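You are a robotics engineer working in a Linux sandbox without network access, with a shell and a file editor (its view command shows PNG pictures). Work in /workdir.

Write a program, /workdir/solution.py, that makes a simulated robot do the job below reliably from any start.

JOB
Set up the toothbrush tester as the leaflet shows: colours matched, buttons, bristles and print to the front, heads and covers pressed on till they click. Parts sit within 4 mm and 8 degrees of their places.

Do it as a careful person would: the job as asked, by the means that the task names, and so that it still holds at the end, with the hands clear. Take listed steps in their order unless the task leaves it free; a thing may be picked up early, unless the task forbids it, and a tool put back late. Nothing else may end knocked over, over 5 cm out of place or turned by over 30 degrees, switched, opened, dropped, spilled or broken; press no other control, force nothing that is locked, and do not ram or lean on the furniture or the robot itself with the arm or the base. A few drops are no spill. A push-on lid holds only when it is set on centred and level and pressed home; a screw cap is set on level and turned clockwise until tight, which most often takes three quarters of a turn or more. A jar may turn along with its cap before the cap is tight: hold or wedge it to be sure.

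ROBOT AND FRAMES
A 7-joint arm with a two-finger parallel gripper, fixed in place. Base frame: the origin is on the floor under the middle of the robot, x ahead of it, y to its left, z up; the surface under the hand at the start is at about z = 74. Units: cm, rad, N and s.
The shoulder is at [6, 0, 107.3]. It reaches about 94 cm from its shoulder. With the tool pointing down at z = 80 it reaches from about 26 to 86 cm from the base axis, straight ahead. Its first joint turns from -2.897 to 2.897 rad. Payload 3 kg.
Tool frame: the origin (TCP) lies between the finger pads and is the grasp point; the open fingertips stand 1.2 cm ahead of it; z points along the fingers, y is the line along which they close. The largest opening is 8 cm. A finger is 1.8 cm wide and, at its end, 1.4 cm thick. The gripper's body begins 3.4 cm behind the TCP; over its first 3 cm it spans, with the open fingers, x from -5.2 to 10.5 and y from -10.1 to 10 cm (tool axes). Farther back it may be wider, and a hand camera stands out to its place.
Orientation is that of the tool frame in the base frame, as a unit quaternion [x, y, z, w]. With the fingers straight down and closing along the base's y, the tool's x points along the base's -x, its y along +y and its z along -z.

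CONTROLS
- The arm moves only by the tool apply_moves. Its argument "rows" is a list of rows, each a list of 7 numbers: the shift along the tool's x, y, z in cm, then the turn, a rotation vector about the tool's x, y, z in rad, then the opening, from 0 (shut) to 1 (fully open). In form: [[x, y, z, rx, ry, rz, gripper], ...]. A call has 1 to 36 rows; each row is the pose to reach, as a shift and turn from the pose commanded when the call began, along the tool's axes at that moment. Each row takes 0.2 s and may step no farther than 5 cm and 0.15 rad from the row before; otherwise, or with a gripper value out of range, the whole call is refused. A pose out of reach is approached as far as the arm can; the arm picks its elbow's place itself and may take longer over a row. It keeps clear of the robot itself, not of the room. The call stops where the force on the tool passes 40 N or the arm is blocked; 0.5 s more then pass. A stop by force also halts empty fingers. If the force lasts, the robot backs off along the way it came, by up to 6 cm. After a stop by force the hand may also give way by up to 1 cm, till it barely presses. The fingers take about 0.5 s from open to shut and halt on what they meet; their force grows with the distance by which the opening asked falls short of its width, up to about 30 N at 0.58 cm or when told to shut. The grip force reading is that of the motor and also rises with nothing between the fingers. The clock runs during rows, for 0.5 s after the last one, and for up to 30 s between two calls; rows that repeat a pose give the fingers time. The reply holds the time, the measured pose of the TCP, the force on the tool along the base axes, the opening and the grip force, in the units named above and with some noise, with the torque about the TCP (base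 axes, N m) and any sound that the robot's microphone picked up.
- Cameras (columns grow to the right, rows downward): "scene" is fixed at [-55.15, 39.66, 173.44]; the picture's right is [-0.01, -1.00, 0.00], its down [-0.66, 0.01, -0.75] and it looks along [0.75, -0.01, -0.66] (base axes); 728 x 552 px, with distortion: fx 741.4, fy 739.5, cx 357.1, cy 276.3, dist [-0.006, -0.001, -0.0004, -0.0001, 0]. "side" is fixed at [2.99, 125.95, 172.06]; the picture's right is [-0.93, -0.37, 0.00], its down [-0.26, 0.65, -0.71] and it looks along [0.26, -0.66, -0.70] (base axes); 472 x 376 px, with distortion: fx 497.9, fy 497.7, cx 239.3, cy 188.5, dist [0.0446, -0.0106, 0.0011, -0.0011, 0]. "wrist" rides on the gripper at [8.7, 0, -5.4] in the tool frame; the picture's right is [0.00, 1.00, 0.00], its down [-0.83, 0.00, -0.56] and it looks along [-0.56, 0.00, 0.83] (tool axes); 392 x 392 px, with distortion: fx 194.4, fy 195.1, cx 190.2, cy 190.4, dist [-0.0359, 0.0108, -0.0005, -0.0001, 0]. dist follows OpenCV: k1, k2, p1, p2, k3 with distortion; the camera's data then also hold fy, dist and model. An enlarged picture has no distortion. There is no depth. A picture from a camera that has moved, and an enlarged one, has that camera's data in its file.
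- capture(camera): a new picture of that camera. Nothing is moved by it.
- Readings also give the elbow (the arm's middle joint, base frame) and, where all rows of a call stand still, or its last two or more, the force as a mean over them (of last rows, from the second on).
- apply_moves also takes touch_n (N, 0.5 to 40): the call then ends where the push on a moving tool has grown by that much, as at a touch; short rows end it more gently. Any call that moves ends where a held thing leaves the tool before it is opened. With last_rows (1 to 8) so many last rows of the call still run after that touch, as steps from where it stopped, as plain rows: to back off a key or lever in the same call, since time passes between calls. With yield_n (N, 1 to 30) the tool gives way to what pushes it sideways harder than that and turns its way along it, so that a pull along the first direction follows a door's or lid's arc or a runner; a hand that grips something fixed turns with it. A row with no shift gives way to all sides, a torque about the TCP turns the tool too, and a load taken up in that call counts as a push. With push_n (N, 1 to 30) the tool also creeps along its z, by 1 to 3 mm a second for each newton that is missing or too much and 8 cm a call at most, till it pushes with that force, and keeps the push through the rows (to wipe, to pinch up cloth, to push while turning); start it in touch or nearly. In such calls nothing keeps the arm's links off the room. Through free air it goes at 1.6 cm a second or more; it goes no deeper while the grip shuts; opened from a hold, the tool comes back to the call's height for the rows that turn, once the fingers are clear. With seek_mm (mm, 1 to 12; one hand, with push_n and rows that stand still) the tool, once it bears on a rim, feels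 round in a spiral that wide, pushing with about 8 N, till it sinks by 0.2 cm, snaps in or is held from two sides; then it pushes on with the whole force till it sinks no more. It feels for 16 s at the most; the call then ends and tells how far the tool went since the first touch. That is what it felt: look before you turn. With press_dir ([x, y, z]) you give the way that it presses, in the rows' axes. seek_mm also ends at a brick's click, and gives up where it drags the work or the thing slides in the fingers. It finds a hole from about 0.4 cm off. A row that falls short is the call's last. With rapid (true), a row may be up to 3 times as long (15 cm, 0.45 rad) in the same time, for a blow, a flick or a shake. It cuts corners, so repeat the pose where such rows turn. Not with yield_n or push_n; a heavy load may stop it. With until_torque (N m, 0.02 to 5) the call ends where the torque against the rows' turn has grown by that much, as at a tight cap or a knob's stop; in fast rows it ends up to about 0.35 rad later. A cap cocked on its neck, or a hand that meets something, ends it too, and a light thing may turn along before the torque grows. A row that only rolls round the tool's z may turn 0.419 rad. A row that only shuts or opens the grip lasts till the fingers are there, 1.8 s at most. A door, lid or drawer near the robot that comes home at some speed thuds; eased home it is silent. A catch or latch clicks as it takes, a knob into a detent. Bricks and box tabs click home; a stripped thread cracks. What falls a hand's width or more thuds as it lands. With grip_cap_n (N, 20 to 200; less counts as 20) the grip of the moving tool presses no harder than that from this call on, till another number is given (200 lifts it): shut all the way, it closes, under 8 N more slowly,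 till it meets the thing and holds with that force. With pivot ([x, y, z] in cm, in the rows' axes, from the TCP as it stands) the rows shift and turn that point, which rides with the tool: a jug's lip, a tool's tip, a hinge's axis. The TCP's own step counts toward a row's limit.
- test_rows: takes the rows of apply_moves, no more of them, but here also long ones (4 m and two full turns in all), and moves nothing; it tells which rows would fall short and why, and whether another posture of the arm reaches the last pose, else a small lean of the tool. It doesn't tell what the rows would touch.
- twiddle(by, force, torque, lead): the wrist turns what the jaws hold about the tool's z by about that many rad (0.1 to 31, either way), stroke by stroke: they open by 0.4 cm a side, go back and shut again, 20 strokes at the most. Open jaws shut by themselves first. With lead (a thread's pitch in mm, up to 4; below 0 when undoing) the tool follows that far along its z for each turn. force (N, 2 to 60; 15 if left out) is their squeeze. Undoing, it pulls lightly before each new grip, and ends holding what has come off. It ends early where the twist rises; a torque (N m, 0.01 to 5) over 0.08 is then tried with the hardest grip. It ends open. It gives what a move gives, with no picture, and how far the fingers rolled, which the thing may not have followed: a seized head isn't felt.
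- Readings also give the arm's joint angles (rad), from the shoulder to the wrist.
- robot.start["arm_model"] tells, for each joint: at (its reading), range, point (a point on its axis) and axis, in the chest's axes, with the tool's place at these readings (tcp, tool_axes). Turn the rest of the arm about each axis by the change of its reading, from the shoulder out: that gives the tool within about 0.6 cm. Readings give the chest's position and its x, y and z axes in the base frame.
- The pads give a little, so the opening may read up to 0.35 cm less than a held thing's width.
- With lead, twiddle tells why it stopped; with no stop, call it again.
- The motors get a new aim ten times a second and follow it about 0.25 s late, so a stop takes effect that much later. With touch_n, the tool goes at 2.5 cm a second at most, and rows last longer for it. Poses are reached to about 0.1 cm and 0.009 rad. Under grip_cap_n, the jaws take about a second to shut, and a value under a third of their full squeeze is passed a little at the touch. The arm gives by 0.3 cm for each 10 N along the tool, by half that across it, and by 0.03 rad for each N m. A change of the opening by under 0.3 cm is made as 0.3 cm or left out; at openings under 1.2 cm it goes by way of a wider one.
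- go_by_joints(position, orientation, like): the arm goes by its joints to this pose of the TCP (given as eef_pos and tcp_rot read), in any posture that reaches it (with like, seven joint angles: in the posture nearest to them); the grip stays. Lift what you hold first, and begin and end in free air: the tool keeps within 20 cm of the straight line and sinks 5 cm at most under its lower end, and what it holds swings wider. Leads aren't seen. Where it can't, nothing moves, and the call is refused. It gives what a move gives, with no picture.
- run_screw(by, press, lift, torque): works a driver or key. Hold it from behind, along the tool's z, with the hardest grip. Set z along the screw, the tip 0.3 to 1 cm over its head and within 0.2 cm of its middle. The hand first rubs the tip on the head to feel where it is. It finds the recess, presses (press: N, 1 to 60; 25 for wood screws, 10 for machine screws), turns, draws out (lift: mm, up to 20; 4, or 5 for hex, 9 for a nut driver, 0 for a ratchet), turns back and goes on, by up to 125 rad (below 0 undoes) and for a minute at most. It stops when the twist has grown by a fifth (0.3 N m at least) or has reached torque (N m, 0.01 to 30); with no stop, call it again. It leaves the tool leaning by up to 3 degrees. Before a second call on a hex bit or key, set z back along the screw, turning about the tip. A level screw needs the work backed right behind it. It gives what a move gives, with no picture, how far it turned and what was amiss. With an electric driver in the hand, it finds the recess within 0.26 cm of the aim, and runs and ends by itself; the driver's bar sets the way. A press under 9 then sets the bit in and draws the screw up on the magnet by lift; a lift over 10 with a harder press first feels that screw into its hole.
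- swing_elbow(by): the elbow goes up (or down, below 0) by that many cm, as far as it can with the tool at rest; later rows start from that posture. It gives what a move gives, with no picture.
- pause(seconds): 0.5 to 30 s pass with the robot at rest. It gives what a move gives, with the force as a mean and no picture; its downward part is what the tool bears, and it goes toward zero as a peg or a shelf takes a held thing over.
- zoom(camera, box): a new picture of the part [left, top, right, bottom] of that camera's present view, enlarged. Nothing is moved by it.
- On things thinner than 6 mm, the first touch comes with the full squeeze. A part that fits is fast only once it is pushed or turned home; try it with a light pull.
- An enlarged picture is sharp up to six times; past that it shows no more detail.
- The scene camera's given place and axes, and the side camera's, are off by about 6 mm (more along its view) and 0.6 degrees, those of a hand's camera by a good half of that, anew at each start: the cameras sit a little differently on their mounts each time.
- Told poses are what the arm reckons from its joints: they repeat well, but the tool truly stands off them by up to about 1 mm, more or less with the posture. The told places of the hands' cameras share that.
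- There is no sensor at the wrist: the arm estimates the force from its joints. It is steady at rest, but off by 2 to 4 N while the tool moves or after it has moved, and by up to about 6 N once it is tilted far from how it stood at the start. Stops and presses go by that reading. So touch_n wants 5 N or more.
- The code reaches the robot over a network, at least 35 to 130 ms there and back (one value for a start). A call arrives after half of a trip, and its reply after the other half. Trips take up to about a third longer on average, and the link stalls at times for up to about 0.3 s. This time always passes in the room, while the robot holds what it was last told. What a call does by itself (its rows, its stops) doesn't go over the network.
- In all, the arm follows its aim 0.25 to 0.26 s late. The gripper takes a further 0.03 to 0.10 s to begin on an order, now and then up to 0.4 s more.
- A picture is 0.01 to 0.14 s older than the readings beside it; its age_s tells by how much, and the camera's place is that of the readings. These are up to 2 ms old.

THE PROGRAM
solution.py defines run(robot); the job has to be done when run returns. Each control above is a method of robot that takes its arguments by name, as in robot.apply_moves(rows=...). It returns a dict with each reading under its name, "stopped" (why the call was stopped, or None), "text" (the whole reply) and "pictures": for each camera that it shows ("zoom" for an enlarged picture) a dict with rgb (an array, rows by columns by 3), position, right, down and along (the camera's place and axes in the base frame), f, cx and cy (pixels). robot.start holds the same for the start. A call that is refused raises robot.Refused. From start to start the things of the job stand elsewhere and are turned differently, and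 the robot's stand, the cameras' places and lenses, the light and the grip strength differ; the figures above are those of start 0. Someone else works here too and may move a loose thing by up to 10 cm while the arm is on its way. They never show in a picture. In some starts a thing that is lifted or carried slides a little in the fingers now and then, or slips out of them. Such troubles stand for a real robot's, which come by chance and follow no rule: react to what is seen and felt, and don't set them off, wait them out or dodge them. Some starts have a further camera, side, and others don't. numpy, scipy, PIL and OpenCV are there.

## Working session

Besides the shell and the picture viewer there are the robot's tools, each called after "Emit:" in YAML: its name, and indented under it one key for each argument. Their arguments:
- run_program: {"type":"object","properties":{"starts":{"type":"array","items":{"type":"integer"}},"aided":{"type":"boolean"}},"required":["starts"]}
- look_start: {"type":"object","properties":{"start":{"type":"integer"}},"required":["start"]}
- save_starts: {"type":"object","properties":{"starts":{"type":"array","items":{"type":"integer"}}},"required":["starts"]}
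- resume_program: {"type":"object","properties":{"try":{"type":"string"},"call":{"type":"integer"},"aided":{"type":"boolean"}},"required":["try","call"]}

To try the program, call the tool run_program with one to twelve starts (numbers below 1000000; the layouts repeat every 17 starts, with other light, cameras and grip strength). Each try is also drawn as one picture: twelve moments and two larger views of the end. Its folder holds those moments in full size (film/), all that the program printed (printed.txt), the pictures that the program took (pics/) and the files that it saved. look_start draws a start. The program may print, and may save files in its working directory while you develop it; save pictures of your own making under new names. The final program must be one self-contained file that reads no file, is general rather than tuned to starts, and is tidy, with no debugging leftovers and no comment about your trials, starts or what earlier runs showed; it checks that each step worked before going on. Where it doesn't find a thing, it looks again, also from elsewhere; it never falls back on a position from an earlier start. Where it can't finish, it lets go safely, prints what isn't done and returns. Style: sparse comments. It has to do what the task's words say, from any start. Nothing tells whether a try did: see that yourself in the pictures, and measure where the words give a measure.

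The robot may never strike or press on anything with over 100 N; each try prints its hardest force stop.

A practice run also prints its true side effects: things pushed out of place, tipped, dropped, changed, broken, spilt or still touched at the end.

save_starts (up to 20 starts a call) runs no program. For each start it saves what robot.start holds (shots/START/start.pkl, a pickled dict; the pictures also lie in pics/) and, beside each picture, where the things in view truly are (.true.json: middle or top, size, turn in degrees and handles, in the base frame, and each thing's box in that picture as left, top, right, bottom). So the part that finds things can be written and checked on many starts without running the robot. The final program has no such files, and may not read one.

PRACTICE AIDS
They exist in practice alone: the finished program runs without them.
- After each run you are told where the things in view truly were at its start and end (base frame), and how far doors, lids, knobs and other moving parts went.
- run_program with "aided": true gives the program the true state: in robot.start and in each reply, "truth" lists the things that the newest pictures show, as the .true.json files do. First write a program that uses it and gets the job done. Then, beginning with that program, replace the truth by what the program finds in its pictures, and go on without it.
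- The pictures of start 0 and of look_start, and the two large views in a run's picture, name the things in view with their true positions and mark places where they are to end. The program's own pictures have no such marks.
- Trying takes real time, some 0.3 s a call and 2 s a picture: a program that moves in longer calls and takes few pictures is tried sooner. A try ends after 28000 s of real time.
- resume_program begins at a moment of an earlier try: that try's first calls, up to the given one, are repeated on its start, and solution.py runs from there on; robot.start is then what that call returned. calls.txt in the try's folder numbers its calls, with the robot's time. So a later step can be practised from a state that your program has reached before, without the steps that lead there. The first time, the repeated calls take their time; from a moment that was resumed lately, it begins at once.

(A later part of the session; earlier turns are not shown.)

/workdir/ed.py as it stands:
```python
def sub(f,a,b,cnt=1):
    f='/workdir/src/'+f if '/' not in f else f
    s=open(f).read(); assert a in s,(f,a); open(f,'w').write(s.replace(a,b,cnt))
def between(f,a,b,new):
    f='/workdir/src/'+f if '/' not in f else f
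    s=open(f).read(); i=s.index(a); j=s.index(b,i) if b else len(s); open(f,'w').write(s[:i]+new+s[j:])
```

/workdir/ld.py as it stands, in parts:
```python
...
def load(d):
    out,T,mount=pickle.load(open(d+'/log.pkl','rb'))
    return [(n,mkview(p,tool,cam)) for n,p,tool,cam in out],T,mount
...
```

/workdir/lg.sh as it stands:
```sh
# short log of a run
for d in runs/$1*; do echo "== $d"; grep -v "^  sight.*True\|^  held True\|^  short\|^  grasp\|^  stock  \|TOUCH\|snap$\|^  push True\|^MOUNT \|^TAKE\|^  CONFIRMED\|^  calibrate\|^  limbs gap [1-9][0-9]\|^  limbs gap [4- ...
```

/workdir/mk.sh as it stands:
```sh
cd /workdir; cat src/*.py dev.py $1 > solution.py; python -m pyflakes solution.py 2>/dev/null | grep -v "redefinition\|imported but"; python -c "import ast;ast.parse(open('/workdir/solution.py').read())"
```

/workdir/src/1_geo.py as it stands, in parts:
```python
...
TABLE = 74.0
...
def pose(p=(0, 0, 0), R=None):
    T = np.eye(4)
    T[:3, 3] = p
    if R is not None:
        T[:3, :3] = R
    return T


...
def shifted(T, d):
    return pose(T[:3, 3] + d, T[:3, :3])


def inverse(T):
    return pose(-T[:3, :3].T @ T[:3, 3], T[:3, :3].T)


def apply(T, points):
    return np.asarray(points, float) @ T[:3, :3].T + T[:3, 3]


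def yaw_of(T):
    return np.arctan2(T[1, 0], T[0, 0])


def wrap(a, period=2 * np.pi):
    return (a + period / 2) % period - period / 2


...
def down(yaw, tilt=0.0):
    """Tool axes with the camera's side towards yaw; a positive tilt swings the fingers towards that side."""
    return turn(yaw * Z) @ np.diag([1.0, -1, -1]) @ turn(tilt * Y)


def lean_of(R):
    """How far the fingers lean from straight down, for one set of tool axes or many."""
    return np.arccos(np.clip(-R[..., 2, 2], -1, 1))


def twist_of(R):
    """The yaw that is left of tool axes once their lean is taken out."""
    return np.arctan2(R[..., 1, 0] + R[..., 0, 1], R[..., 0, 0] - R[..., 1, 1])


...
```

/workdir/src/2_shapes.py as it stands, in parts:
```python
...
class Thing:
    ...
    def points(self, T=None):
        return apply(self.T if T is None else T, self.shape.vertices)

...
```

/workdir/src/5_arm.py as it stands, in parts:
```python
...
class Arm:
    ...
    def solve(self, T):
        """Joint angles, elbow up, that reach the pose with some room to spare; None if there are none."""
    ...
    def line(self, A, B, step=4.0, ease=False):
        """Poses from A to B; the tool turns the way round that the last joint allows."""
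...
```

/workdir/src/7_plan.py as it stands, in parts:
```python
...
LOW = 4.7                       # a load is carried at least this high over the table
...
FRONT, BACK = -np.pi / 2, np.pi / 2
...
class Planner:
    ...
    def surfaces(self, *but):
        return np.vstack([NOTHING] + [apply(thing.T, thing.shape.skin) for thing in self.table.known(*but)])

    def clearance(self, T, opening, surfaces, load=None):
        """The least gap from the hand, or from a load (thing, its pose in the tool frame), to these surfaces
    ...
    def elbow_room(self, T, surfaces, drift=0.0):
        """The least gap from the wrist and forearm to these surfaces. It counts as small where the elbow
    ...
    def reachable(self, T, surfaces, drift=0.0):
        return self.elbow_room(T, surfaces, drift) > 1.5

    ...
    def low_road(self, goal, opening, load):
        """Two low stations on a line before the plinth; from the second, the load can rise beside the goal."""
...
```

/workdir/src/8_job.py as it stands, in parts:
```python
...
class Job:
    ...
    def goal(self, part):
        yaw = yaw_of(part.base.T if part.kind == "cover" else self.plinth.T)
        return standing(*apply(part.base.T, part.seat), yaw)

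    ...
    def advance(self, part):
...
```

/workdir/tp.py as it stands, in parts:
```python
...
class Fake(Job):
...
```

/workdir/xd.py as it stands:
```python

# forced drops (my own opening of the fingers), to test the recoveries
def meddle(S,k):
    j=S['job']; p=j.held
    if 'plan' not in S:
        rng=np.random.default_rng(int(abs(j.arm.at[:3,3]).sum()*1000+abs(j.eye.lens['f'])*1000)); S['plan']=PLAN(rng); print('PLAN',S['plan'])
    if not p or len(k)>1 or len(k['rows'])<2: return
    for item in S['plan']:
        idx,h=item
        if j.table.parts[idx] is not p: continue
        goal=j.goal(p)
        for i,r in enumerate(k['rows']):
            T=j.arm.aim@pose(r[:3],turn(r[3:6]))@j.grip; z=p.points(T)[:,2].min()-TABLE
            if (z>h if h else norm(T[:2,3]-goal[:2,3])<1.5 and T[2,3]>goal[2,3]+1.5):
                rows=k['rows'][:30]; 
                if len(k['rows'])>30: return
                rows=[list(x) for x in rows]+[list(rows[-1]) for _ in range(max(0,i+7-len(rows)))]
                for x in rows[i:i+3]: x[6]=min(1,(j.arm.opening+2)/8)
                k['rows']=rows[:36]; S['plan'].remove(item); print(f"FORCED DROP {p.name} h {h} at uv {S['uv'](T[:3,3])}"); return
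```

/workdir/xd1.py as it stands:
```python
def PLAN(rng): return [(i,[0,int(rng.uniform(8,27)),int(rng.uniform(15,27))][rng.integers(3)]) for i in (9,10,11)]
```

```bash
cd /workdir; cat > t.py <<'E'
from tp import *
for n in (1,3,4,9,11):
    j=Fake(n); t=j.table; P=j.planner; a=j.arm
    for p in t.parts[:9]: p.T=j.goal(p); p.done=True
    lr=j.planner.low_road
    def low(goal,o,load):
        S=P.surfaces(load[0]); ax=t.plinth.T[:3,:3]; print(n,load[0].name,'twist',np.degrees(wrap(twist_of(goal)-yaw_of(t.plinth.T))).round(),'lean',lean_of(goal).round(2))
        for d in (8,9,11,13):
            top=shifted(goal,-d*ax[:,1]); foot=shifted(top,(TABLE+LOW-load[0].points(top@load[1])[:,2].min())*Z); corner=shifted(foot,(a.aim-foot)[:3,3]@ax[:,0]*ax[:,0])
            A=[corner]+a.line(corner,foot,2); B=a.line(foot,top,2)
            print('   ',d,[round(min(P.clearance(T,o,S,load) for T in L),1) for L in (A,B)],[round(min(P.elbow_room(T,S) for T in L),1) for L in (A,B)], a.solve(foot))
        return lr(goal,o,load)
    j.planner.low_road=low
    for p in t.parts[9:11]: j.advance(p)
E
python t.py | sed 's/np.float64//g'
```

```text
1 teal cover twist -90.0 lean 0.25
    8 [(-2.7), (-2.2)] [(5.5), (7.5)] [1.109 0.446 0.    2.185 0.115 0.752 0.23 ]
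    9 [(-1.7), (-1.2)] [(6.4), (7.8)] [1.116 0.426 0.    2.22  0.12  0.736 0.232]
    11 [(0.2), (0.7)] [(7.0), (7.6)] [1.13  0.389 0.    2.288 0.129 0.705 0.236]
    13 [(2.1), (2.6)] [(6.7), (7.4)] [1.145 0.352 0.    2.354 0.14  0.675 0.24 ]
1 pink cover twist -90.0 lean 0.25
    8 [(-2.7), (-2.2)] [(5.5), (7.6)] [0.965 0.407 0.    2.253 0.066 0.729 0.125]
    9 [(-1.7), (-1.2)] [(6.4), (7.6)] [0.969 0.387 0.    2.289 0.069 0.713 0.126]
    11 [(0.2), (0.7)] [(7.0), (7.4)] [0.977 0.349 0.    2.358 0.075 0.682 0.128]
    13 [(2.1), (2.6)] [(6.7), (7.2)] [0.986 0.311 0.    2.425 0.081 0.652 0.13 ]
3 teal cover twist -90.0 lean 0.25
    8 [(2.6), (2.7)] [(1.7), (2.2)] [ 1.032  0.259  0.     2.625 -1.34   0.062  1.58 ]
    9 [(2.6), (3.7)] [(1.8), (2.2)] [ 1.036  0.247  0.     2.641 -1.397  0.062  1.64 ]
    11 [(2.7), (5.7)] [(1.7), (2.2)] [ 1.048  0.223  0.     2.672 -1.502  0.064  1.757]
    13 [(3.3), (6.7)] [-1.0, (2.2)] [ 1.063  0.197  0.     2.705 -1.593  0.068  1.863]
3 pink cover twist -90.0 lean 0.25
    8 [(-2.7), (-2.2)] [(5.4), (6.7)] [1.015 0.221 0.    2.586 0.102 0.581 0.137]
    9 [(-1.7), (-1.2)] [(6.1), (6.6)] [1.021 0.202 0.    2.616 0.107 0.57  0.138]
    11 [(0.2), (0.7)] [(5.9), (6.4)] [1.035 0.166 0.    2.678 0.118 0.544 0.141]
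    13 [(2.1), (2.6)] [(5.7), (6.2)] [1.05  0.13  0.    2.739 0.131 0.519 0.143]
4 teal cover twist -90.0 lean 0.25
    8 [(-2.7), (-2.2)] [(6.0), (7.4)] [1.147 0.353 0.    2.353 0.141 0.675 0.241]
    9 [(-1.7), (-1.2)] [(6.6), (7.2)] [1.155 0.335 0.    2.386 0.146 0.66  0.243]
    11 [(0.2), (0.7)] [(6.4), (7.0)] [1.173 0.299 0.    2.449 0.159 0.631 0.248]
    13 [(2.1), (2.6)] [(6.2), (6.8)] [1.192 0.265 0.    2.511 0.173 0.603 0.252]
4 pink cover twist -90.0 lean 0.25
    8 [(-2.7), (-2.2)] [(5.4), (7.2)] [0.989 0.311 0.    2.425 0.083 0.652 0.132]
    9 [(-1.7), (-1.2)] [(6.3), (7.1)] [0.994 0.293 0.    2.458 0.086 0.637 0.133]
    11 [(0.2), (0.7)] [(6.4), (6.9)] [1.004 0.256 0.    2.523 0.094 0.608 0.135]
    13 [(2.1), (2.6)] [(6.2), (6.7)] [1.016 0.22  0.    2.588 0.103 0.58  0.138]
9 teal cover twist -90.0 lean 0.25
    8 [(2.7), (2.7)] [(1.0), (1.8)] [-0.626  0.207  0.     2.894  0.19  -0.209 -0.031]
    9 [(3.7), (3.7)] [(1.3), (1.7)] [-0.626  0.196  0.     2.922  0.175 -0.228 -0.016]
    11 [(4.7), (5.7)] [(1.7), -1.0] [-0.621  0.175  0.     2.98   0.157 -0.263  0.008]
    13 [(3.3), (6.7)] [-1.0, -1.0] None
9 pink cover twist -90.0 lean 0.25
    8 [(-2.7), (-2.2)] [(3.3), (6.5)] [-0.892  0.203  0.     2.614 -0.048  0.574 -0.063]
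    9 [(-1.7), (-1.2)] [(4.1), (6.5)] [-0.895  0.185  0.     2.645 -0.051  0.561 -0.063]
    11 [(0.2), (0.7)] [(5.9), (6.4)] [-0.902  0.148  0.     2.708 -0.056  0.535 -0.064]
    13 [(2.1), (2.6)] [(5.7), (6.2)] [-0.909  0.11   0.     2.77  -0.062  0.51  -0.066]
11 teal cover twist -90.0 lean 0.25
    8 [(-2.7), (-2.2)] [(4.7), (7.2)] [1.046 0.325 0.    2.402 0.104 0.659 0.17 ]
    9 [(-1.7), (-1.2)] [(5.6), (7.1)] [1.052 0.306 0.    2.435 0.109 0.645 0.172]
    11 [(0.2), (0.7)] [(6.4), (6.9)] [1.065 0.27  0.    2.5   0.118 0.616 0.175]
    13 [(2.1), (2.6)] [(6.2), (6.7)] [1.08  0.234 0.    2.563 0.129 0.588 0.178]
11 pink cover twist -90.0 lean 0.25
    8 [(-2.7), (-2.2)] [(4.7), (7.1)] [0.879 0.299 0.    2.447 0.038 0.645 0.06 ]
    9 [(-1.7), (-1.2)] [(5.6), (7.0)] [0.881 0.28  0.    2.48  0.04  0.63  0.061]
    11 [(0.2), (0.7)] [(6.4), (6.8)] [0.886 0.243 0.    2.546 0.044 0.602 0.062]
    13 [(2.1), (2.6)] [(6.2), (6.6)] [0.892 0.205 0.    2.61  0.048 0.576 0.063]
```

```bash
cd /workdir; cat > t2.py <<'E'
from ed import *
between('7_plan.py','    def low_road','    def path(self','''    def low_road(self, goal, opening, load):
        """Two low stations on a line before the plinth; from the second, the load can rise beside the goal."""
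        arm, plinth, surfaces = self.arm, self.table.plinth.T, self.surfaces(load[0])
        for distance in range(8, 15):
            for tilt in (0, 0.12, 0.25):
                top = pose(goal[:3, 3] - distance * plinth[:3, 1], down(yaw_of(plinth) + FRONT, tilt))
                foot = shifted(top, (TABLE + LOW - load[0].points(top @ load[1])[:, 2].min()) * Z)
                corner = shifted(foot, (arm.aim - foot)[:3, 3] @ plinth[:3, 0] * plinth[:3, 0])
                poses = [corner] + arm.line(corner, foot, 2.0) + arm.line(foot, top, 2.0)
                if (all(self.clearance(T, opening, surfaces, load) > 2.05 for T in poses)
                        and all(self.reachable(T, surfaces, drift=4) for T in poses[::-3])):
                    return corner, foot
        return ()

''')
E
python t2.py; cat > t.py <<'E'
from tp import *
for n in range(17):
    j=Fake(n); t=j.table
    for p in t.parts[:9]: p.T=j.goal(p); p.done=True
    lr=j.planner.low_road; out=[]
    def low(goal,o,load):
        r=lr(goal,o,load); out.append('-' if not r else str(apply(inverse(t.plinth.T),r[1][:3,3])[1].round(1))); return r
    j.planner.low_road=low; pa=j.planner.path
    def path(goal,o,load=None):
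        r=pa(goal,o,load)
        if load: out.append('z%.0f'%(r[0][2,3]-74) if r else 'None')
        return r
    j.planner.path=path
    for p in t.parts[9:12]: j.advance(p); out.append('|')
    print(n,*out,[x for x in j.log if 'UNR' in x],flush=True)
E
python t.py
```

```text
0 -10.5 z7 z7 z30 | -10.5 z6 z6 z30 | -10.5 z7 z7 z30 | []
1 -10.5 z7 z7 z30 | -10.5 z7 z7 z30 | -10.5 z7 z7 z30 | []
2 -10.5 z7 z7 z30 | -10.5 z10 z6 z30 | -10.5 z7 z7 z30 | []
3 -10.5 z7 z7 z30 | -10.5 z7 z7 z30 | -10.5 z7 z7 z30 | []
4 -10.5 z7 z7 z30 | -10.5 z7 z7 z30 | -10.5 z7 z7 z30 | []
5 -10.5 z6 z6 z30 | -10.5 z6 z6 z30 | -10.5 z7 z7 z30 | []
6 -10.5 z6 z6 z30 | -10.5 z7 z7 z30 | -10.5 z7 z7 z30 | []
7 -10.5 z7 z7 z30 | -10.5 z6 z6 z30 | -10.5 z6 z6 z30 | []
8 -10.5 z7 z7 z30 | -10.5 z7 z7 z30 | -10.5 z7 z7 z30 | []
9 -10.5 z7 z7 z30 | -10.5 z7 z7 z30 | -10.5 z7 z7 z30 | []
10 -10.5 z6 z6 z30 | -10.5 z7 z7 z30 | -10.5 z7 z7 z30 | []
11 -10.5 z7 z7 z30 | -10.5 z7 z7 z30 | -10.5 z23 z7 z30 | []
12 -10.5 z7 z7 z30 | -10.5 z7 z7 z30 | -10.5 z6 z6 z30 | []
13 -10.5 z7 z7 z30 | -10.5 z6 z6 z30 | -10.5 z6 z6 z30 | []
14 -12.5 z6 z6 z30 | -12.5 z6 z6 z30 | -10.5 z7 z7 z30 | []
15 -10.5 z6 z6 z30 | -10.5 z6 z6 z30 | -10.5 z7 z7 z30 | []
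16 -10.5 z6 z6 z30 | -10.5 z6 z6 z30 | -10.5 z7 z7 z30 | []
```

```bash
cd /workdir; sh mk.sh "xd.py xd1.py"
```

```text
(no output)
```

Emit:
run_program:
  starts: [201,202,204,205,207,210,213,215]
  aided: true

```text
start 201: the program ran to its end; ended at 1230 s after 674 calls; force stops 0; side effects: none; picture: runs/023_start201/film.png
truly, at the start (base frame, cm): brush cradle middle [38.2, -11.8, 75.6], turned -19.0 degrees; teal toothbrush handle middle [48.2, -26.5, 82.0], turned -171.0 degrees; brush cradle middle [40.2, -50.4, 75.6], turned -151.0 degrees; pink toothbrush handle middle [42.1, -27.4, 82.0], turned -171.0 degrees; brush cradle middle [48.2, -45.6, 75.6], turned -121.0 degrees; black toothbrush handle middle [54.3, -25.5, 82.0], turned -171.0 degrees; back card middle [16.1, -66.5, 81.4], turned -126.0 degrees; teal brush head middle [1.8, -60.2, 78.7], turned -150.0 degrees; teal head cover middle [-0.3, -51.4, 75.0], turned -169.0 degrees; pink brush head middle [11.3, -54.8, 78.7], turned -150.0 degrees; pink head cover middle [-1.3, -67.2, 75.0], turned -145.0 degrees; black brush head middle [6.6, -57.5, 78.7], turned -150.0 degrees; black head cover middle [10.3, -37.7, 75.0], turned -126.0 degrees; tester plinth middle [29.3, -43.5, 75.5], turned -135.0 degrees; handle holder middle [48.2, -26.5, 75.7], turned -171.0 degrees
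truly, at the end (base frame, cm): brush cradle middle [23.0, -48.2, 77.9], turned -135.0 degrees; teal toothbrush handle middle [34.1, -37.1, 85.9], turned -135.0 degrees; brush cradle middle [34.0, -37.2, 77.9], turned -135.0 degrees; pink toothbrush handle middle [28.6, -42.6, 85.9], turned -135.0 degrees; brush cradle middle [28.6, -42.6, 77.9], turned 45.0 degrees; black toothbrush handle middle [23.1, -48.2, 85.9], turned -135.0 degrees; back card middle [32.4, -46.6, 82.2], turned -135.0 degrees; teal brush head middle [34.0, -37.0, 95.0], turned -135.0 degrees; teal head cover middle [33.8, -36.9, 97.6], turned 135.0 degrees; pink brush head middle [28.5, -42.5, 95.0], turned -135.0 degrees; pink head cover middle [28.4, -42.4, 97.6], turned -45.0 degrees; black brush head middle [23.0, -48.1, 95.0], turned -135.0 degrees; black head cover middle [22.8, -48.0, 97.6], turned 135.0 degrees; tester plinth middle [29.3, -43.5, 75.5], turned -135.0 degrees; leaflet middle [45.9, -74.5, 87.3], turned -125.0 degrees; poster holder middle [16.1, -66.5, 75.3], turned -126.0 degrees

start 202: the simulator could not run this start; take another

start 204: the simulator could not run this start; take another

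start 205: the program ran to its end; ended at 1889 s after 1051 calls; force stops 0; side effects: tb pink cover on the floor; tb black cover on the floor; picture: runs/023_start205/film.png
truly, at the start (base frame, cm): brush cradle middle [26.0, 39.2, 75.6], turned 178.0 degrees; teal toothbrush handle middle [25.7, 72.6, 82.0], turned -65.0 degrees; brush cradle middle [32.7, 31.5, 75.6], turned -11.0 degrees; pink toothbrush handle middle [28.3, 67.0, 82.0], turned -65.0 degrees; brush cradle middle [5.8, 75.8, 75.6], turned 61.0 degrees; black toothbrush handle middle [23.0, 78.2, 82.0], turned -65.0 degrees; back card middle [64.8, 40.4, 81.4], turned -42.0 degrees; teal brush head middle [55.1, 22.0, 78.7], turned -56.0 degrees; teal head cover middle [47.9, 19.5, 75.0], turned -46.0 degrees; pink brush head middle [49.0, 31.2, 78.7], turned -56.0 degrees; pink head cover middle [45.7, 14.4, 75.0], turned -27.0 degrees; black brush head middle [52.1, 26.6, 78.7], turned -56.0 degrees; black head cover middle [41.2, 22.1, 75.0], turned -47.0 degrees; head holder middle [52.1, 26.7, 75.3], turned -56.0 degrees
truly, at the end (base frame, cm): brush cradle middle [33.6, 51.7, 77.9], turned 135.0 degrees; teal toothbrush handle middle [33.6, 51.8, 85.9], turned -45.0 degrees; brush cradle middle [39.2, 46.2, 77.9], turned -45.0 degrees; pink toothbrush handle middle [39.2, 46.2, 85.9], turned -45.0 degrees; brush cradle middle [44.6, 40.7, 77.9], turned 135.0 degrees; black toothbrush handle middle [44.6, 40.7, 85.9], turned -45.0 degrees; back card middle [43.4, 50.4, 82.2], turned -45.0 degrees; teal brush head middle [33.5, 51.7, 95.0], turned -46.0 degrees; teal head cover middle [33.4, 51.6, 97.6], turned 41.0 degrees; pink brush head middle [39.1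, 46.1, 95.0], turned -46.0 degrees; pink head cover middle [40.4, 41.2, 1.0], turned -120.0 degrees; black brush head middle [44.6, 40.6, 95.0], turned -45.0 degrees; black head cover middle [42.3, 10.4, 1.0], turned -123.0 degrees; tester plinth middle [40.0, 47.0, 75.5], turned -45.0 degrees

start 207: the program ran to its end; ended at 1619 s after 867 calls; force stops 0; side effects: none; picture: runs/023_start207/film.png
truly, at the start (base frame, cm): brush cradle middle [21.1, 67.0, 75.6], turned -18.0 degrees; teal toothbrush handle middle [10.1, 61.7, 82.0], turned -31.0 degrees; brush cradle middle [12.5, 36.1, 75.6], turned 62.0 degrees; pink toothbrush handle middle [15.5, 58.5, 82.0], turned -31.0 degrees; brush cradle middle [41.9, 49.3, 75.6], turned 150.0 degrees; black toothbrush handle middle [4.8, 64.9, 82.0], turned -31.0 degrees; back card middle [58.1, 28.9, 81.4], turned -18.0 degrees; teal brush head middle [54.8, 13.8, 78.7], turned -46.0 degrees; teal head cover middle [40.8, 10.8, 75.0], turned 145.0 degrees; pink brush head middle [47.1, 21.7, 78.7], turned -46.0 degrees; pink head cover middle [44.5, 4.1, 75.0], turned -24.0 degrees; black brush head middle [50.9, 17.8, 78.7], turned -46.0 degrees; black head cover middle [40.0, 17.6, 75.0], turned -65.0 degrees; head holder middle [51.0, 17.9, 75.3], turned -46.0 degrees; poster holder middle [58.1, 28.9, 75.3], turned -18.0 degrees
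truly, at the end (base frame, cm): brush cradle middle [32.1, 39.1, 77.9], turned 135.0 degrees; teal toothbrush handle middle [26.5, 44.7, 85.9], turned -45.0 degrees; brush cradle middle [37.5, 33.6, 77.9], turned 135.0 degrees; pink toothbrush handle middle [32.1, 39.1, 85.9], turned -45.0 degrees; brush cradle middle [26.5, 44.7, 77.9], turned 135.0 degrees; black toothbrush handle middle [37.5, 33.6, 85.9], turned -45.0 degrees; back card middle [36.3, 43.4, 82.2], turned -45.0 degrees; teal brush head middle [26.4, 44.6, 95.0], turned -45.0 degrees; teal head cover middle [26.3, 44.5, 97.6], turned 135.0 degrees; pink brush head middle [32.0, 39.1, 95.0], turned -45.0 degrees; pink head cover middle [31.9, 38.9, 97.6], turned 46.0 degrees; black brush head middle [37.5, 33.5, 95.0], turned -45.0 degrees; black head cover middle [16.1, 5.5, 5.5], turned -41.0 degrees; tester plinth middle [32.9, 40.0, 75.5], turned -45.0 degrees; leaflet middle [46.4, 67.3, 87.3], turned -46.0 degrees

start 210: the program ran to its end; ended at 1409 s after 699 calls; force stops 0; side effects: none; picture: runs/023_start210/film.png
truly, at the start (base frame, cm): brush cradle middle [7.4, 61.0, 75.6], turned -22.0 degrees; teal toothbrush handle middle [23.4, 74.4, 82.0], turned -49.0 degrees; brush cradle middle [17.9, 44.2, 75.6], turned 169.0 degrees; pink toothbrush handle middle [27.5, 69.8, 82.0], turned -49.0 degrees; brush cradle middle [34.6, 30.2, 75.6], turned 159.0 degrees; black toothbrush handle middle [19.3, 79.1, 82.0], turned -49.0 degrees; back card middle [67.2, 30.0, 81.4], turned -39.0 degrees; teal brush head middle [62.2, 21.6, 78.7], turned -19.0 degrees; teal head cover middle [46.3, 31.1, 75.0], turned -75.0 degrees; pink brush head middle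 [51.8, 25.2, 78.7], turned -19.0 degrees; pink head cover middle [49.4, 17.3, 75.0], turned -140.0 degrees; black brush head middle [57.0, 23.4, 78.7], turned -19.0 degrees; black head cover middle [35.8, 23.4, 75.0], turned -20.0 degrees; tester plinth middle [40.0, 47.0, 75.5], turned -45.0 degrees
truly, at the end (base frame, cm): brush cradle middle [44.6, 40.7, 77.9], turned -45.0 degrees; teal toothbrush handle middle [33.6, 51.8, 85.9], turned -45.0 degrees; brush cradle middle [39.1, 46.2, 77.9], turned 135.0 degrees; pink toothbrush handle middle [39.1, 46.2, 85.9], turned -45.0 degrees; brush cradle middle [33.6, 51.7, 77.9], turned 135.0 degrees; black toothbrush handle middle [44.6, 40.7, 85.9], turned -46.0 degrees; back card middle [43.1, 50.1, 82.2], turned -45.0 degrees; teal brush head middle [33.5, 51.7, 95.0], turned -46.0 degrees; teal head cover middle [33.4, 51.6, 97.6], turned -135.0 degrees; pink brush head middle [39.0, 46.2, 95.0], turned -45.0 degrees; pink head cover middle [38.9, 46.0, 97.6], turned -44.0 degrees; black brush head middle [44.5, 40.6, 95.0], turned -45.0 degrees; black head cover middle [44.4, 40.5, 97.6], turned 135.0 degrees; tester plinth middle [40.0, 47.0, 75.5], turned -45.0 degrees; leaflet middle [55.6, 75.5, 87.3], turned -37.0 degrees; handle holder middle [23.4, 74.4, 75.7], turned -49.0 degrees

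start 213: the program ran to its end; ended at 2087 s after 1075 calls; force stops 0; side effects: none; picture: runs/023_start213/film.png
truly, at the start (base frame, cm): brush cradle middle [58.2, 2.1, 75.6], turned -127.0 degrees; teal toothbrush handle middle [52.7, -15.4, 82.0], turned -119.0 degrees; brush cradle middle [36.6, -14.7, 75.6], turned 108.0 degrees; pink toothbrush handle middle [49.7, -20.9, 82.0], turned -119.0 degrees; brush cradle middle [64.8, -29.3, 75.6], turned 52.0 degrees; black toothbrush handle middle [55.7, -10.0, 82.0], turned -119.0 degrees; back card middle [31.5, -63.3, 81.4], turned -137.0 degrees; teal brush head middle [15.5, -61.4, 78.7], turned -126.0 degrees; teal head cover middle [18.0, -36.9, 75.0], turned -104.0 degrees; pink brush head middle [22.0, -52.5, 78.7], turned -126.0 degrees; pink head cover middle [15.4, -47.5, 75.0], turned 25.0 degrees; black brush head middle [18.8, -57.0, 78.7], turned -126.0 degrees; black head cover middle [18.6, -28.4, 75.0], turned -13.0 degrees; handle holder middle [52.7, -15.4, 75.7], turned -119.0 degrees; tester plinth middle [36.4, -36.4, 75.5], turned -135.0 degrees
truly, at the end (base frame, cm): brush cradle middle [30.1, -41.1, 77.9], turned 45.0 degrees; teal toothbrush handle middle [41.1, -30.1, 85.9], turned -135.0 degrees; brush cradle middle [35.5, -35.6, 77.9], turned 45.0 degrees; pink toothbrush handle middle [35.5, -35.6, 85.9], turned -135.0 degrees; brush cradle middle [41.1, -30.1, 77.9], turned 45.0 degrees; black toothbrush handle middle [30.1, -41.1, 85.9], turned -135.0 degrees; back card middle [39.5, -39.5, 82.2], turned -135.0 degrees; teal brush head middle [41.1, -30.0, 95.0], turned -135.0 degrees; teal head cover middle [40.9, -29.9, 97.6], turned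 -135.0 degrees; pink brush head middle [35.4, -35.5, 95.0], turned -135.0 degrees; pink head cover middle [32.4, -32.6, 77.9], turned 135.0 degrees; black brush head middle [30.0, -41.0, 95.0], turned -136.0 degrees; black head cover middle [6.2, -16.9, 5.6], turned -135.0 degrees; tester plinth middle [36.4, -36.4, 75.5], turned -135.0 degrees; poster holder middle [31.5, -63.3, 75.3], turned -137.0 degrees

start 215: the program ran to its end; ended at 1802 s after 883 calls; force stops 4, the hardest at 40 N; side effects: none; picture: runs/023_start215/film.png
truly, at the start (base frame, cm): brush cradle middle [4.9, 63.4, 75.6], turned -144.0 degrees; teal toothbrush handle middle [28.7, 66.2, 82.0], turned -15.0 degrees; brush cradle middle [35.9, 25.1, 75.6], turned 38.0 degrees; pink toothbrush handle middle [34.7, 64.6, 82.0], turned -15.0 degrees; brush cradle middle [16.1, 58.5, 75.6], turned 137.0 degrees; black toothbrush handle middle [22.7, 67.7, 82.0], turned -15.0 degrees; back card middle [70.7, 28.4, 81.4], turned -41.0 degrees; teal brush head middle [64.4, 14.6, 78.7], turned -53.0 degrees; teal head cover middle [51.3, 12.9, 75.0], turned -109.0 degrees; pink brush head middle [57.8, 23.4, 78.7], turned -53.0 degrees; pink head cover middle [54.9, 6.8, 75.0], turned -59.0 degrees; black brush head middle [61.1, 19.0, 78.7], turned -53.0 degrees; black head cover middle [50.8, 26.8, 75.0], turned -77.0 degrees; tester plinth middle [40.0, 40.0, 75.5], turned -45.0 degrees; head holder middle [61.2, 19.1, 75.3], turned -53.0 degrees
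truly, at the end (base frame, cm): brush cradle middle [44.6, 33.6, 77.9], turned 135.0 degrees; teal toothbrush handle middle [33.6, 44.7, 85.9], turned -45.0 degrees; brush cradle middle [33.6, 44.7, 77.9], turned 135.0 degrees; pink toothbrush handle middle [39.2, 39.1, 85.9], turned -45.0 degrees; brush cradle middle [39.1, 39.1, 77.9], turned -45.0 degrees; black toothbrush handle middle [44.6, 33.5, 85.9], turned -45.0 degrees; back card middle [43.1, 43.0, 82.2], turned -45.0 degrees; teal brush head middle [33.5, 44.6, 95.0], turned -45.0 degrees; teal head cover middle [33.3, 44.5, 97.6], turned -135.0 degrees; pink brush head middle [39.1, 39.1, 95.0], turned -45.0 degrees; pink head cover middle [38.9, 38.9, 97.6], turned 46.0 degrees; black brush head middle [44.5, 33.4, 95.0], turned -46.0 degrees; black head cover middle [44.4, 33.3, 97.6], turned 45.0 degrees; tester plinth middle [40.0, 40.0, 75.5], turned -45.0 degrees; leaflet middle [63.5, 64.2, 87.3], turned -33.0 degrees; handle holder middle [28.7, 66.2, 75.7], turned -15.0 degrees
```

```bash
cd /workdir; for d in runs/023_*; do [ -f $d/out.txt ] || continue; echo "== $d"; grep "FORCED\|!! .*cover\|slipped\|^the \|^DRAG\|^SET_DOWN .*cover\|fell short\|examined.*uv\|^there\|^not done\|PRESS\|Error" $d/out.txt | grep -v "tilt 0\.[0-9].0 up" | sed 's/head cover \[.*-> \[[^]]*\]//; s/examined err/ex/' | cut -c1-150 | uniq -c | sed 's/^ *1 //' | head -48; done
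```

```text
== runs/023_start201
FORCED DROP teal cover h 26 at uv [ -7.9 -12.5  26.7]
the teal cover slipped out
  ex [-0.03  0.08 -0.01] yaw -0.5 tilt 1.6/0 up [0.03 0.   1.  ] uv [ -5.2 -14.9   1.1] share 0.82 v88
FORCED DROP pink cover h 17 at uv [ -0.1 -12.5  18.4]
the pink cover slipped out
  ex [-0.01  0.09  0.  ] yaw -34.3 tilt 90.0/90 up [0.01 1.   0.  ] uv [ -4.8 -15.8   1. ] share 0.93 v106
FORCED DROP black cover h 25 at uv [  7.7 -10.   26.8]
the black cover slipped out
  ex [-0.06  0.04 -0.01] yaw 0.7 tilt 90.3/90 up [ 0.03  1.   -0.01] uv [  9.8 -13.8   1. ] share 0.88 v124
      3 the black head was not seen where it was
SET_DOWN black cover call 571 t 967.6
  ex [-0.03  0.07  0.04] yaw 0.2 tilt 90.9/90 up [-0.01  1.   -0.01] uv [-38.4  -9.7   1. ] share 0.97 v166
the tester is set up
== runs/023_start202
   !! teal  147.0 tilt 0 uv [ 33.5 -13.5   1. ]
the fingers did not get round the teal cover
FORCED DROP teal cover h 0 at uv [-7.8 -1.4 28.7]
the teal cover slipped out
  ex [ 0.    0.07 -0.05] yaw -12.7 tilt 90.7/90 up [ 0.03  1.   -0.01] uv [ -6.7 -21.3   0.8] share 0.78 v95
DRAG pink cover call 360 t 602.4
   !! pink  -30.0 tilt 0 uv [41.5 -5.6  1.1]
the pink cover slipped out
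  ex [0.08 0.02 0.09] yaw -0.3 tilt 179.6/180 up [-0.01 -0.   -1.  ] uv [ 39.4 -12.    1.1] share 0.78 v118
SET_DOWN pink cover call 425 t 732.1
  ex [0.05 0.04 0.01] yaw -0.0 tilt 90.2/90 up [-0.  1. -0.] uv [-18.3 -17.    0.9] share 0.80 v124
SET_DOWN pink cover call 454 t 811.0
  ex [-0.05  0.01  0.03] yaw 0.0 tilt 89.7/90 up [0.01 1.   0.01] uv [-18.  -18.    0.9] share 0.88 v130
FORCED DROP pink cover h 22 at uv [  0.  -10.8  24.4]
the pink cover slipped out
  ex [0.03 0.03 0.18] yaw -0.7 tilt 89.8/90 up [0.02 1.   0.  ] uv [15.  -4.5  1.1] share 0.88 v140
DRAG pink cover call 515 t 934.9
   !! pink  -130.0 tilt 90 uv [15.  -8.8  1. ]
  ex [0.02 0.01 0.04] yaw -0.8 tilt 89.6/90 up [0.03 1.   0.01] uv [15.  -8.9  0.9] share 0.88 v143
DRAG pink cover call 530 t 998.2
   !! pink  -152.0 tilt 90 uv [ 13.4 -12.8   0.9]
  ex [ 0.01 -0.05  0.14] yaw -0.9 tilt 89.7/90 up [0.01 1.   0.01] uv [ 13.3 -13.    1. ] share 0.81 v146
== runs/023_start204
FORCED DROP teal cover h 0 at uv [-7.9 -1.6 28.7]
the teal cover slipped out
      9 the teal cover was not found
FORCED DROP pink cover h 0 at uv [-0.1 -1.5 28.7]
the pink cover slipped out
the pink cover was not found
== runs/023_start205
FORCED DROP teal cover h 25 at uv [-7.9 -9.9 26.8]
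the teal cover slipped out
  ex [0.02 0.09 0.05] yaw -0.3 tilt 90.7/90 up [-0.01  1.   -0.01] uv [ -7.8 -15.6   1. ] share 0.92 v90
FORCED DROP pink cover h 0 at uv [ 0.  -1.4 28.7]
the pink cover slipped out
   !! pink  -120.0 tilt 180 uv [  4.5  -3.8 -72.9]
      9 the pink cover was not found
FORCED DROP black cover h 0 at uv [ 7.8 -1.4 28.7]
the black cover slipped out
      9 the black cover was not found
the card slipped out
  ex [ 0.08 -0.   -0.07] yaw 0.0 tilt 1.3/1 up [0.   0.02 1.  ] uv [22.4 12.7  7.4] share 0.99 v297
not done: pink cover, black cover
== runs/023_start207
FORCED DROP teal cover h 23 at uv [ -7.8 -10.1  24.5]
the teal cover slipped out
  ex [-0.02  0.01  0.07] yaw -0.6 tilt 90.1/90 up [-0.  1. -0.] uv [-11.5 -11.1   1. ] share 0.82 v92
FORCED DROP pink cover h 12 at uv [  0.  -10.   15.2]
the pink cover slipped out
FORCED DROP black cover h 0 at uv [ 7.8 -1.5 28.7]
the black cover slipped out
      9 the black cover was not found
not done: black cover
== runs/023_start210
the cradle is not where it seemed to be
FORCED DROP teal cover h 19 at uv [ -7.8 -10.4  21.6]
the teal cover slipped out
  ex [-0.   -0.09  0.02] yaw -0.6 tilt 89.9/90 up [0.01 1.   0.  ] uv [-8.4 -9.1  1. ] share 0.90 v96
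SET_DOWN teal cover call 327 t 526.1
  ex [ 0.04 -0.14  0.06] yaw 0.1 tilt 89.5/90 up [-0.01  1.    0.01] uv [-33. -18.   1.] share 0.82 v102
the teal cover did not go on
the teal cover slipped out
the teal cover was not found
   !! teal  -23.0 tilt 90 uv [-22.5  -5.6   0.9]
  ex [-0.   -0.08 -0.03] yaw -0.2 tilt 89.8/90 up [-0.01  1.    0.  ] uv [-22.5  -5.7   0.9] share 0.89 v127
SET_DOWN teal cover call 438 t 772.5
  ex [-0.02  0.   -0.04] yaw 0.3 tilt 89.1/90 up [0.03 1.   0.02] uv [-24.1 -17.9   0.9] share 0.88 v133
FORCED DROP pink cover h 19 at uv [ -0.  -10.   21.7]
the pink cover slipped out
  ex [-1.8  -3.06 -5.03] yaw 34.2 tilt 179.7/14 up [ 0.    0.01 -1.  ] uv [  0.9 -13.6   1. ] share 0.99 v151
   !! pink  -100.0 tilt 180 uv [  0.9 -13.6   1.1]
SET_DOWN pink cover call 534 t 1010.7
  ex [ 0.04 -0.05 -0.02] yaw 0.1 tilt 89.8/90 up [0.01 1.   0.  ] uv [-23.3 -17.3   0.9] share 0.97 v157
FORCED DROP black cover h 0 at uv [ 7.8 -1.4 28.6]
the black cover slipped out
the tester is set up
== runs/023_start213
FORCED DROP teal cover h 18 at uv [ -7.9 -10.5  18.4]
the teal cover slipped out
  ex [ 0.01 -0.08  0.17] yaw -0.3 tilt 90.8/90 up [-0.01  1.   -0.01] uv [ -7.8 -12.4   1.1] share 0.94 v87
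FORCED DROP pink cover h 26 at uv [ -0.  -10.   26.8]
the pink cover slipped out
  ex [ 0.04 -0.08  0.12] yaw 1.7 tilt 90.2/90 up [ 0.01  1.   -0.  ] uv [ 0.1 -5.3  4. ] share 0.95 v105
the pink cover is hemmed in
  ex [ 0.04 -0.09  0.09] yaw 1.7 tilt 90.5/90 up [ 0.02  1.   -0.01] uv [ 0.1 -5.3  4. ] share 0.90 v113
the pink cover is hemmed in
      3 the pink cover is not where it seemed to be
      2 the pink cover was not found
  ex [ 0.04 -0.09  0.08] yaw 1.6 tilt 90.1/90 up [ 0.  1. -0.] uv [ 0.1 -5.3  4. ] share 0.96 v167
the pink cover is hemmed in
  ex [ 0.02 -0.08  0.11] yaw 1.6 tilt 90.3/90 up [ 0.    1.   -0.01] uv [ 0.1 -5.3  4. ] share 0.90 v175
the pink cover is hemmed in
FORCED DROP black cover h 25 at uv [  7.7 -10.9  26.8]
the black cover slipped out
      4 the black cover was not found
  !! fell short 831 [17.85 -5.79  1.34] [-0.08  0.24  0.4 ] q [-0.62 -0.92 -0.24  2.62 -0.18  1.5   0.06] model [-1.48 -1.21  0.    2.73 -0.09  1.93 -
the arm was stopped on its way
  !! fell short 869 [17.74 -5.77  1.29] [-0.08  0.24  0.4 ] q [-0.62 -0.92 -0.23  2.62 -0.18  1.5   0.05] model [-1.47 -1.21  0.    2.73 -0.09  1.93 -
the arm was stopped on its way
      2 the black cover was not found
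the black cover is not where it seemed to be
not done: pink cover, black cover
== runs/023_start215
the cradle is not where it seemed to be
FORCED DROP teal cover h 0 at uv [-7.8 -1.5 28.7]
the teal cover slipped out
  ex [ 1.68  1.55 -4.76] yaw 1.3 tilt 179.7/14 up [ 0.  0. -1.] uv [-7.8 -8.   1.1] share 0.86 v96
   !! teal  46.0 tilt 180 uv [-7.7 -8.1  1. ]
SET_DOWN teal cover call 334 t 545.6
  ex [0.1  0.   0.11] yaw 0.3 tilt 90.5/90 up [-0.    1.   -0.01] uv [-27.7 -11.3   1. ] share 0.96 v102
FORCED DROP pink cover h 14 at uv [ 0.  -9.9 15.1]
the pink cover slipped out
  ex [ 0.01 -0.05  0.09] yaw -0.5 tilt 179.4/180 up [-0.01  0.   -1.  ] uv [ 0.7 -9.4  1. ] share 0.98 v120
SET_DOWN pink cover call 440 t 762.8
  ex [0.1  0.05 0.1 ] yaw 0.2 tilt 89.7/90 up [0.01 1.   0.01] uv [-27.6 -11.3   0.9] share 0.97 v126
FORCED DROP black cover h 15 at uv [17.1 -9.6 19.2]
the black cover slipped out
  ex [0.14 0.02 0.04] yaw -3.0 tilt 92.4/90 up [ 0.02  1.   -0.04] uv [17.2  4.4  0.9] share 0.87 v144
DRAG black cover call 537 t 964.3
   !! black  167.0 tilt 90 uv [17.2 -0.3  0.8]
  ex [ 0.09 -0.02  0.07] yaw 0.2 tilt 90.8/90 up [-0.    1.   -0.01] uv [17.2 -0.3  0.9] share 0.95 v147
DRAG black cover call 553 t 1011.6
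  ex [0.03 0.03 0.05] yaw 0.5 tilt 90.7/90 up [-0.01  1.   -0.01] uv [17.2 -0.   0.9] share 0.94 v150
DRAG black cover call 571 t 1073.0
  ex [ 0.13  0.08 -0.08] yaw -0.0 tilt 90.6/90 up [-0.02  1.   -0.01] uv [17.3  0.1  0.8] share 0.83 v153
DRAG black cover call 589 t 1133.6
   !! black  -103.0 tilt 90 uv [17.5 -2.1  0.8]
  ex [ 0.04 -0.03  0.02] yaw 0.2 tilt 90.7/90 up [-0.    1.   -0.01] uv [17.4 -1.9  0.9] share 0.92 v156
DRAG black cover call 606 t 1192.2
   !! black  -148.0 tilt 90 uv [17.5 -6.4  0.9]
  ex [ 0.07 -0.02  0.06] yaw 0.2 tilt 90.8/90 up [ 0.01  1.   -0.01] uv [17.5 -6.3  0.9] share 0.92 v159
the hand does not get at the black cover
  ex [ 0.08 -0.02  0.06] yaw -0.0 tilt 90.9/90 up [ 0.01  1.   -0.02] uv [17.5 -6.3  0.9] share 0.91 v167
      3 the black head was not seen where it was
SET_DOWN black cover call 786 t 1580.9
  ex [0.06 0.03 0.09] yaw -0.0 tilt 90.8/90 up [ 0.07  1.   -0.01] uv [-26.1 -12.8   0.9] share 0.86 v222
the tester is set up
```

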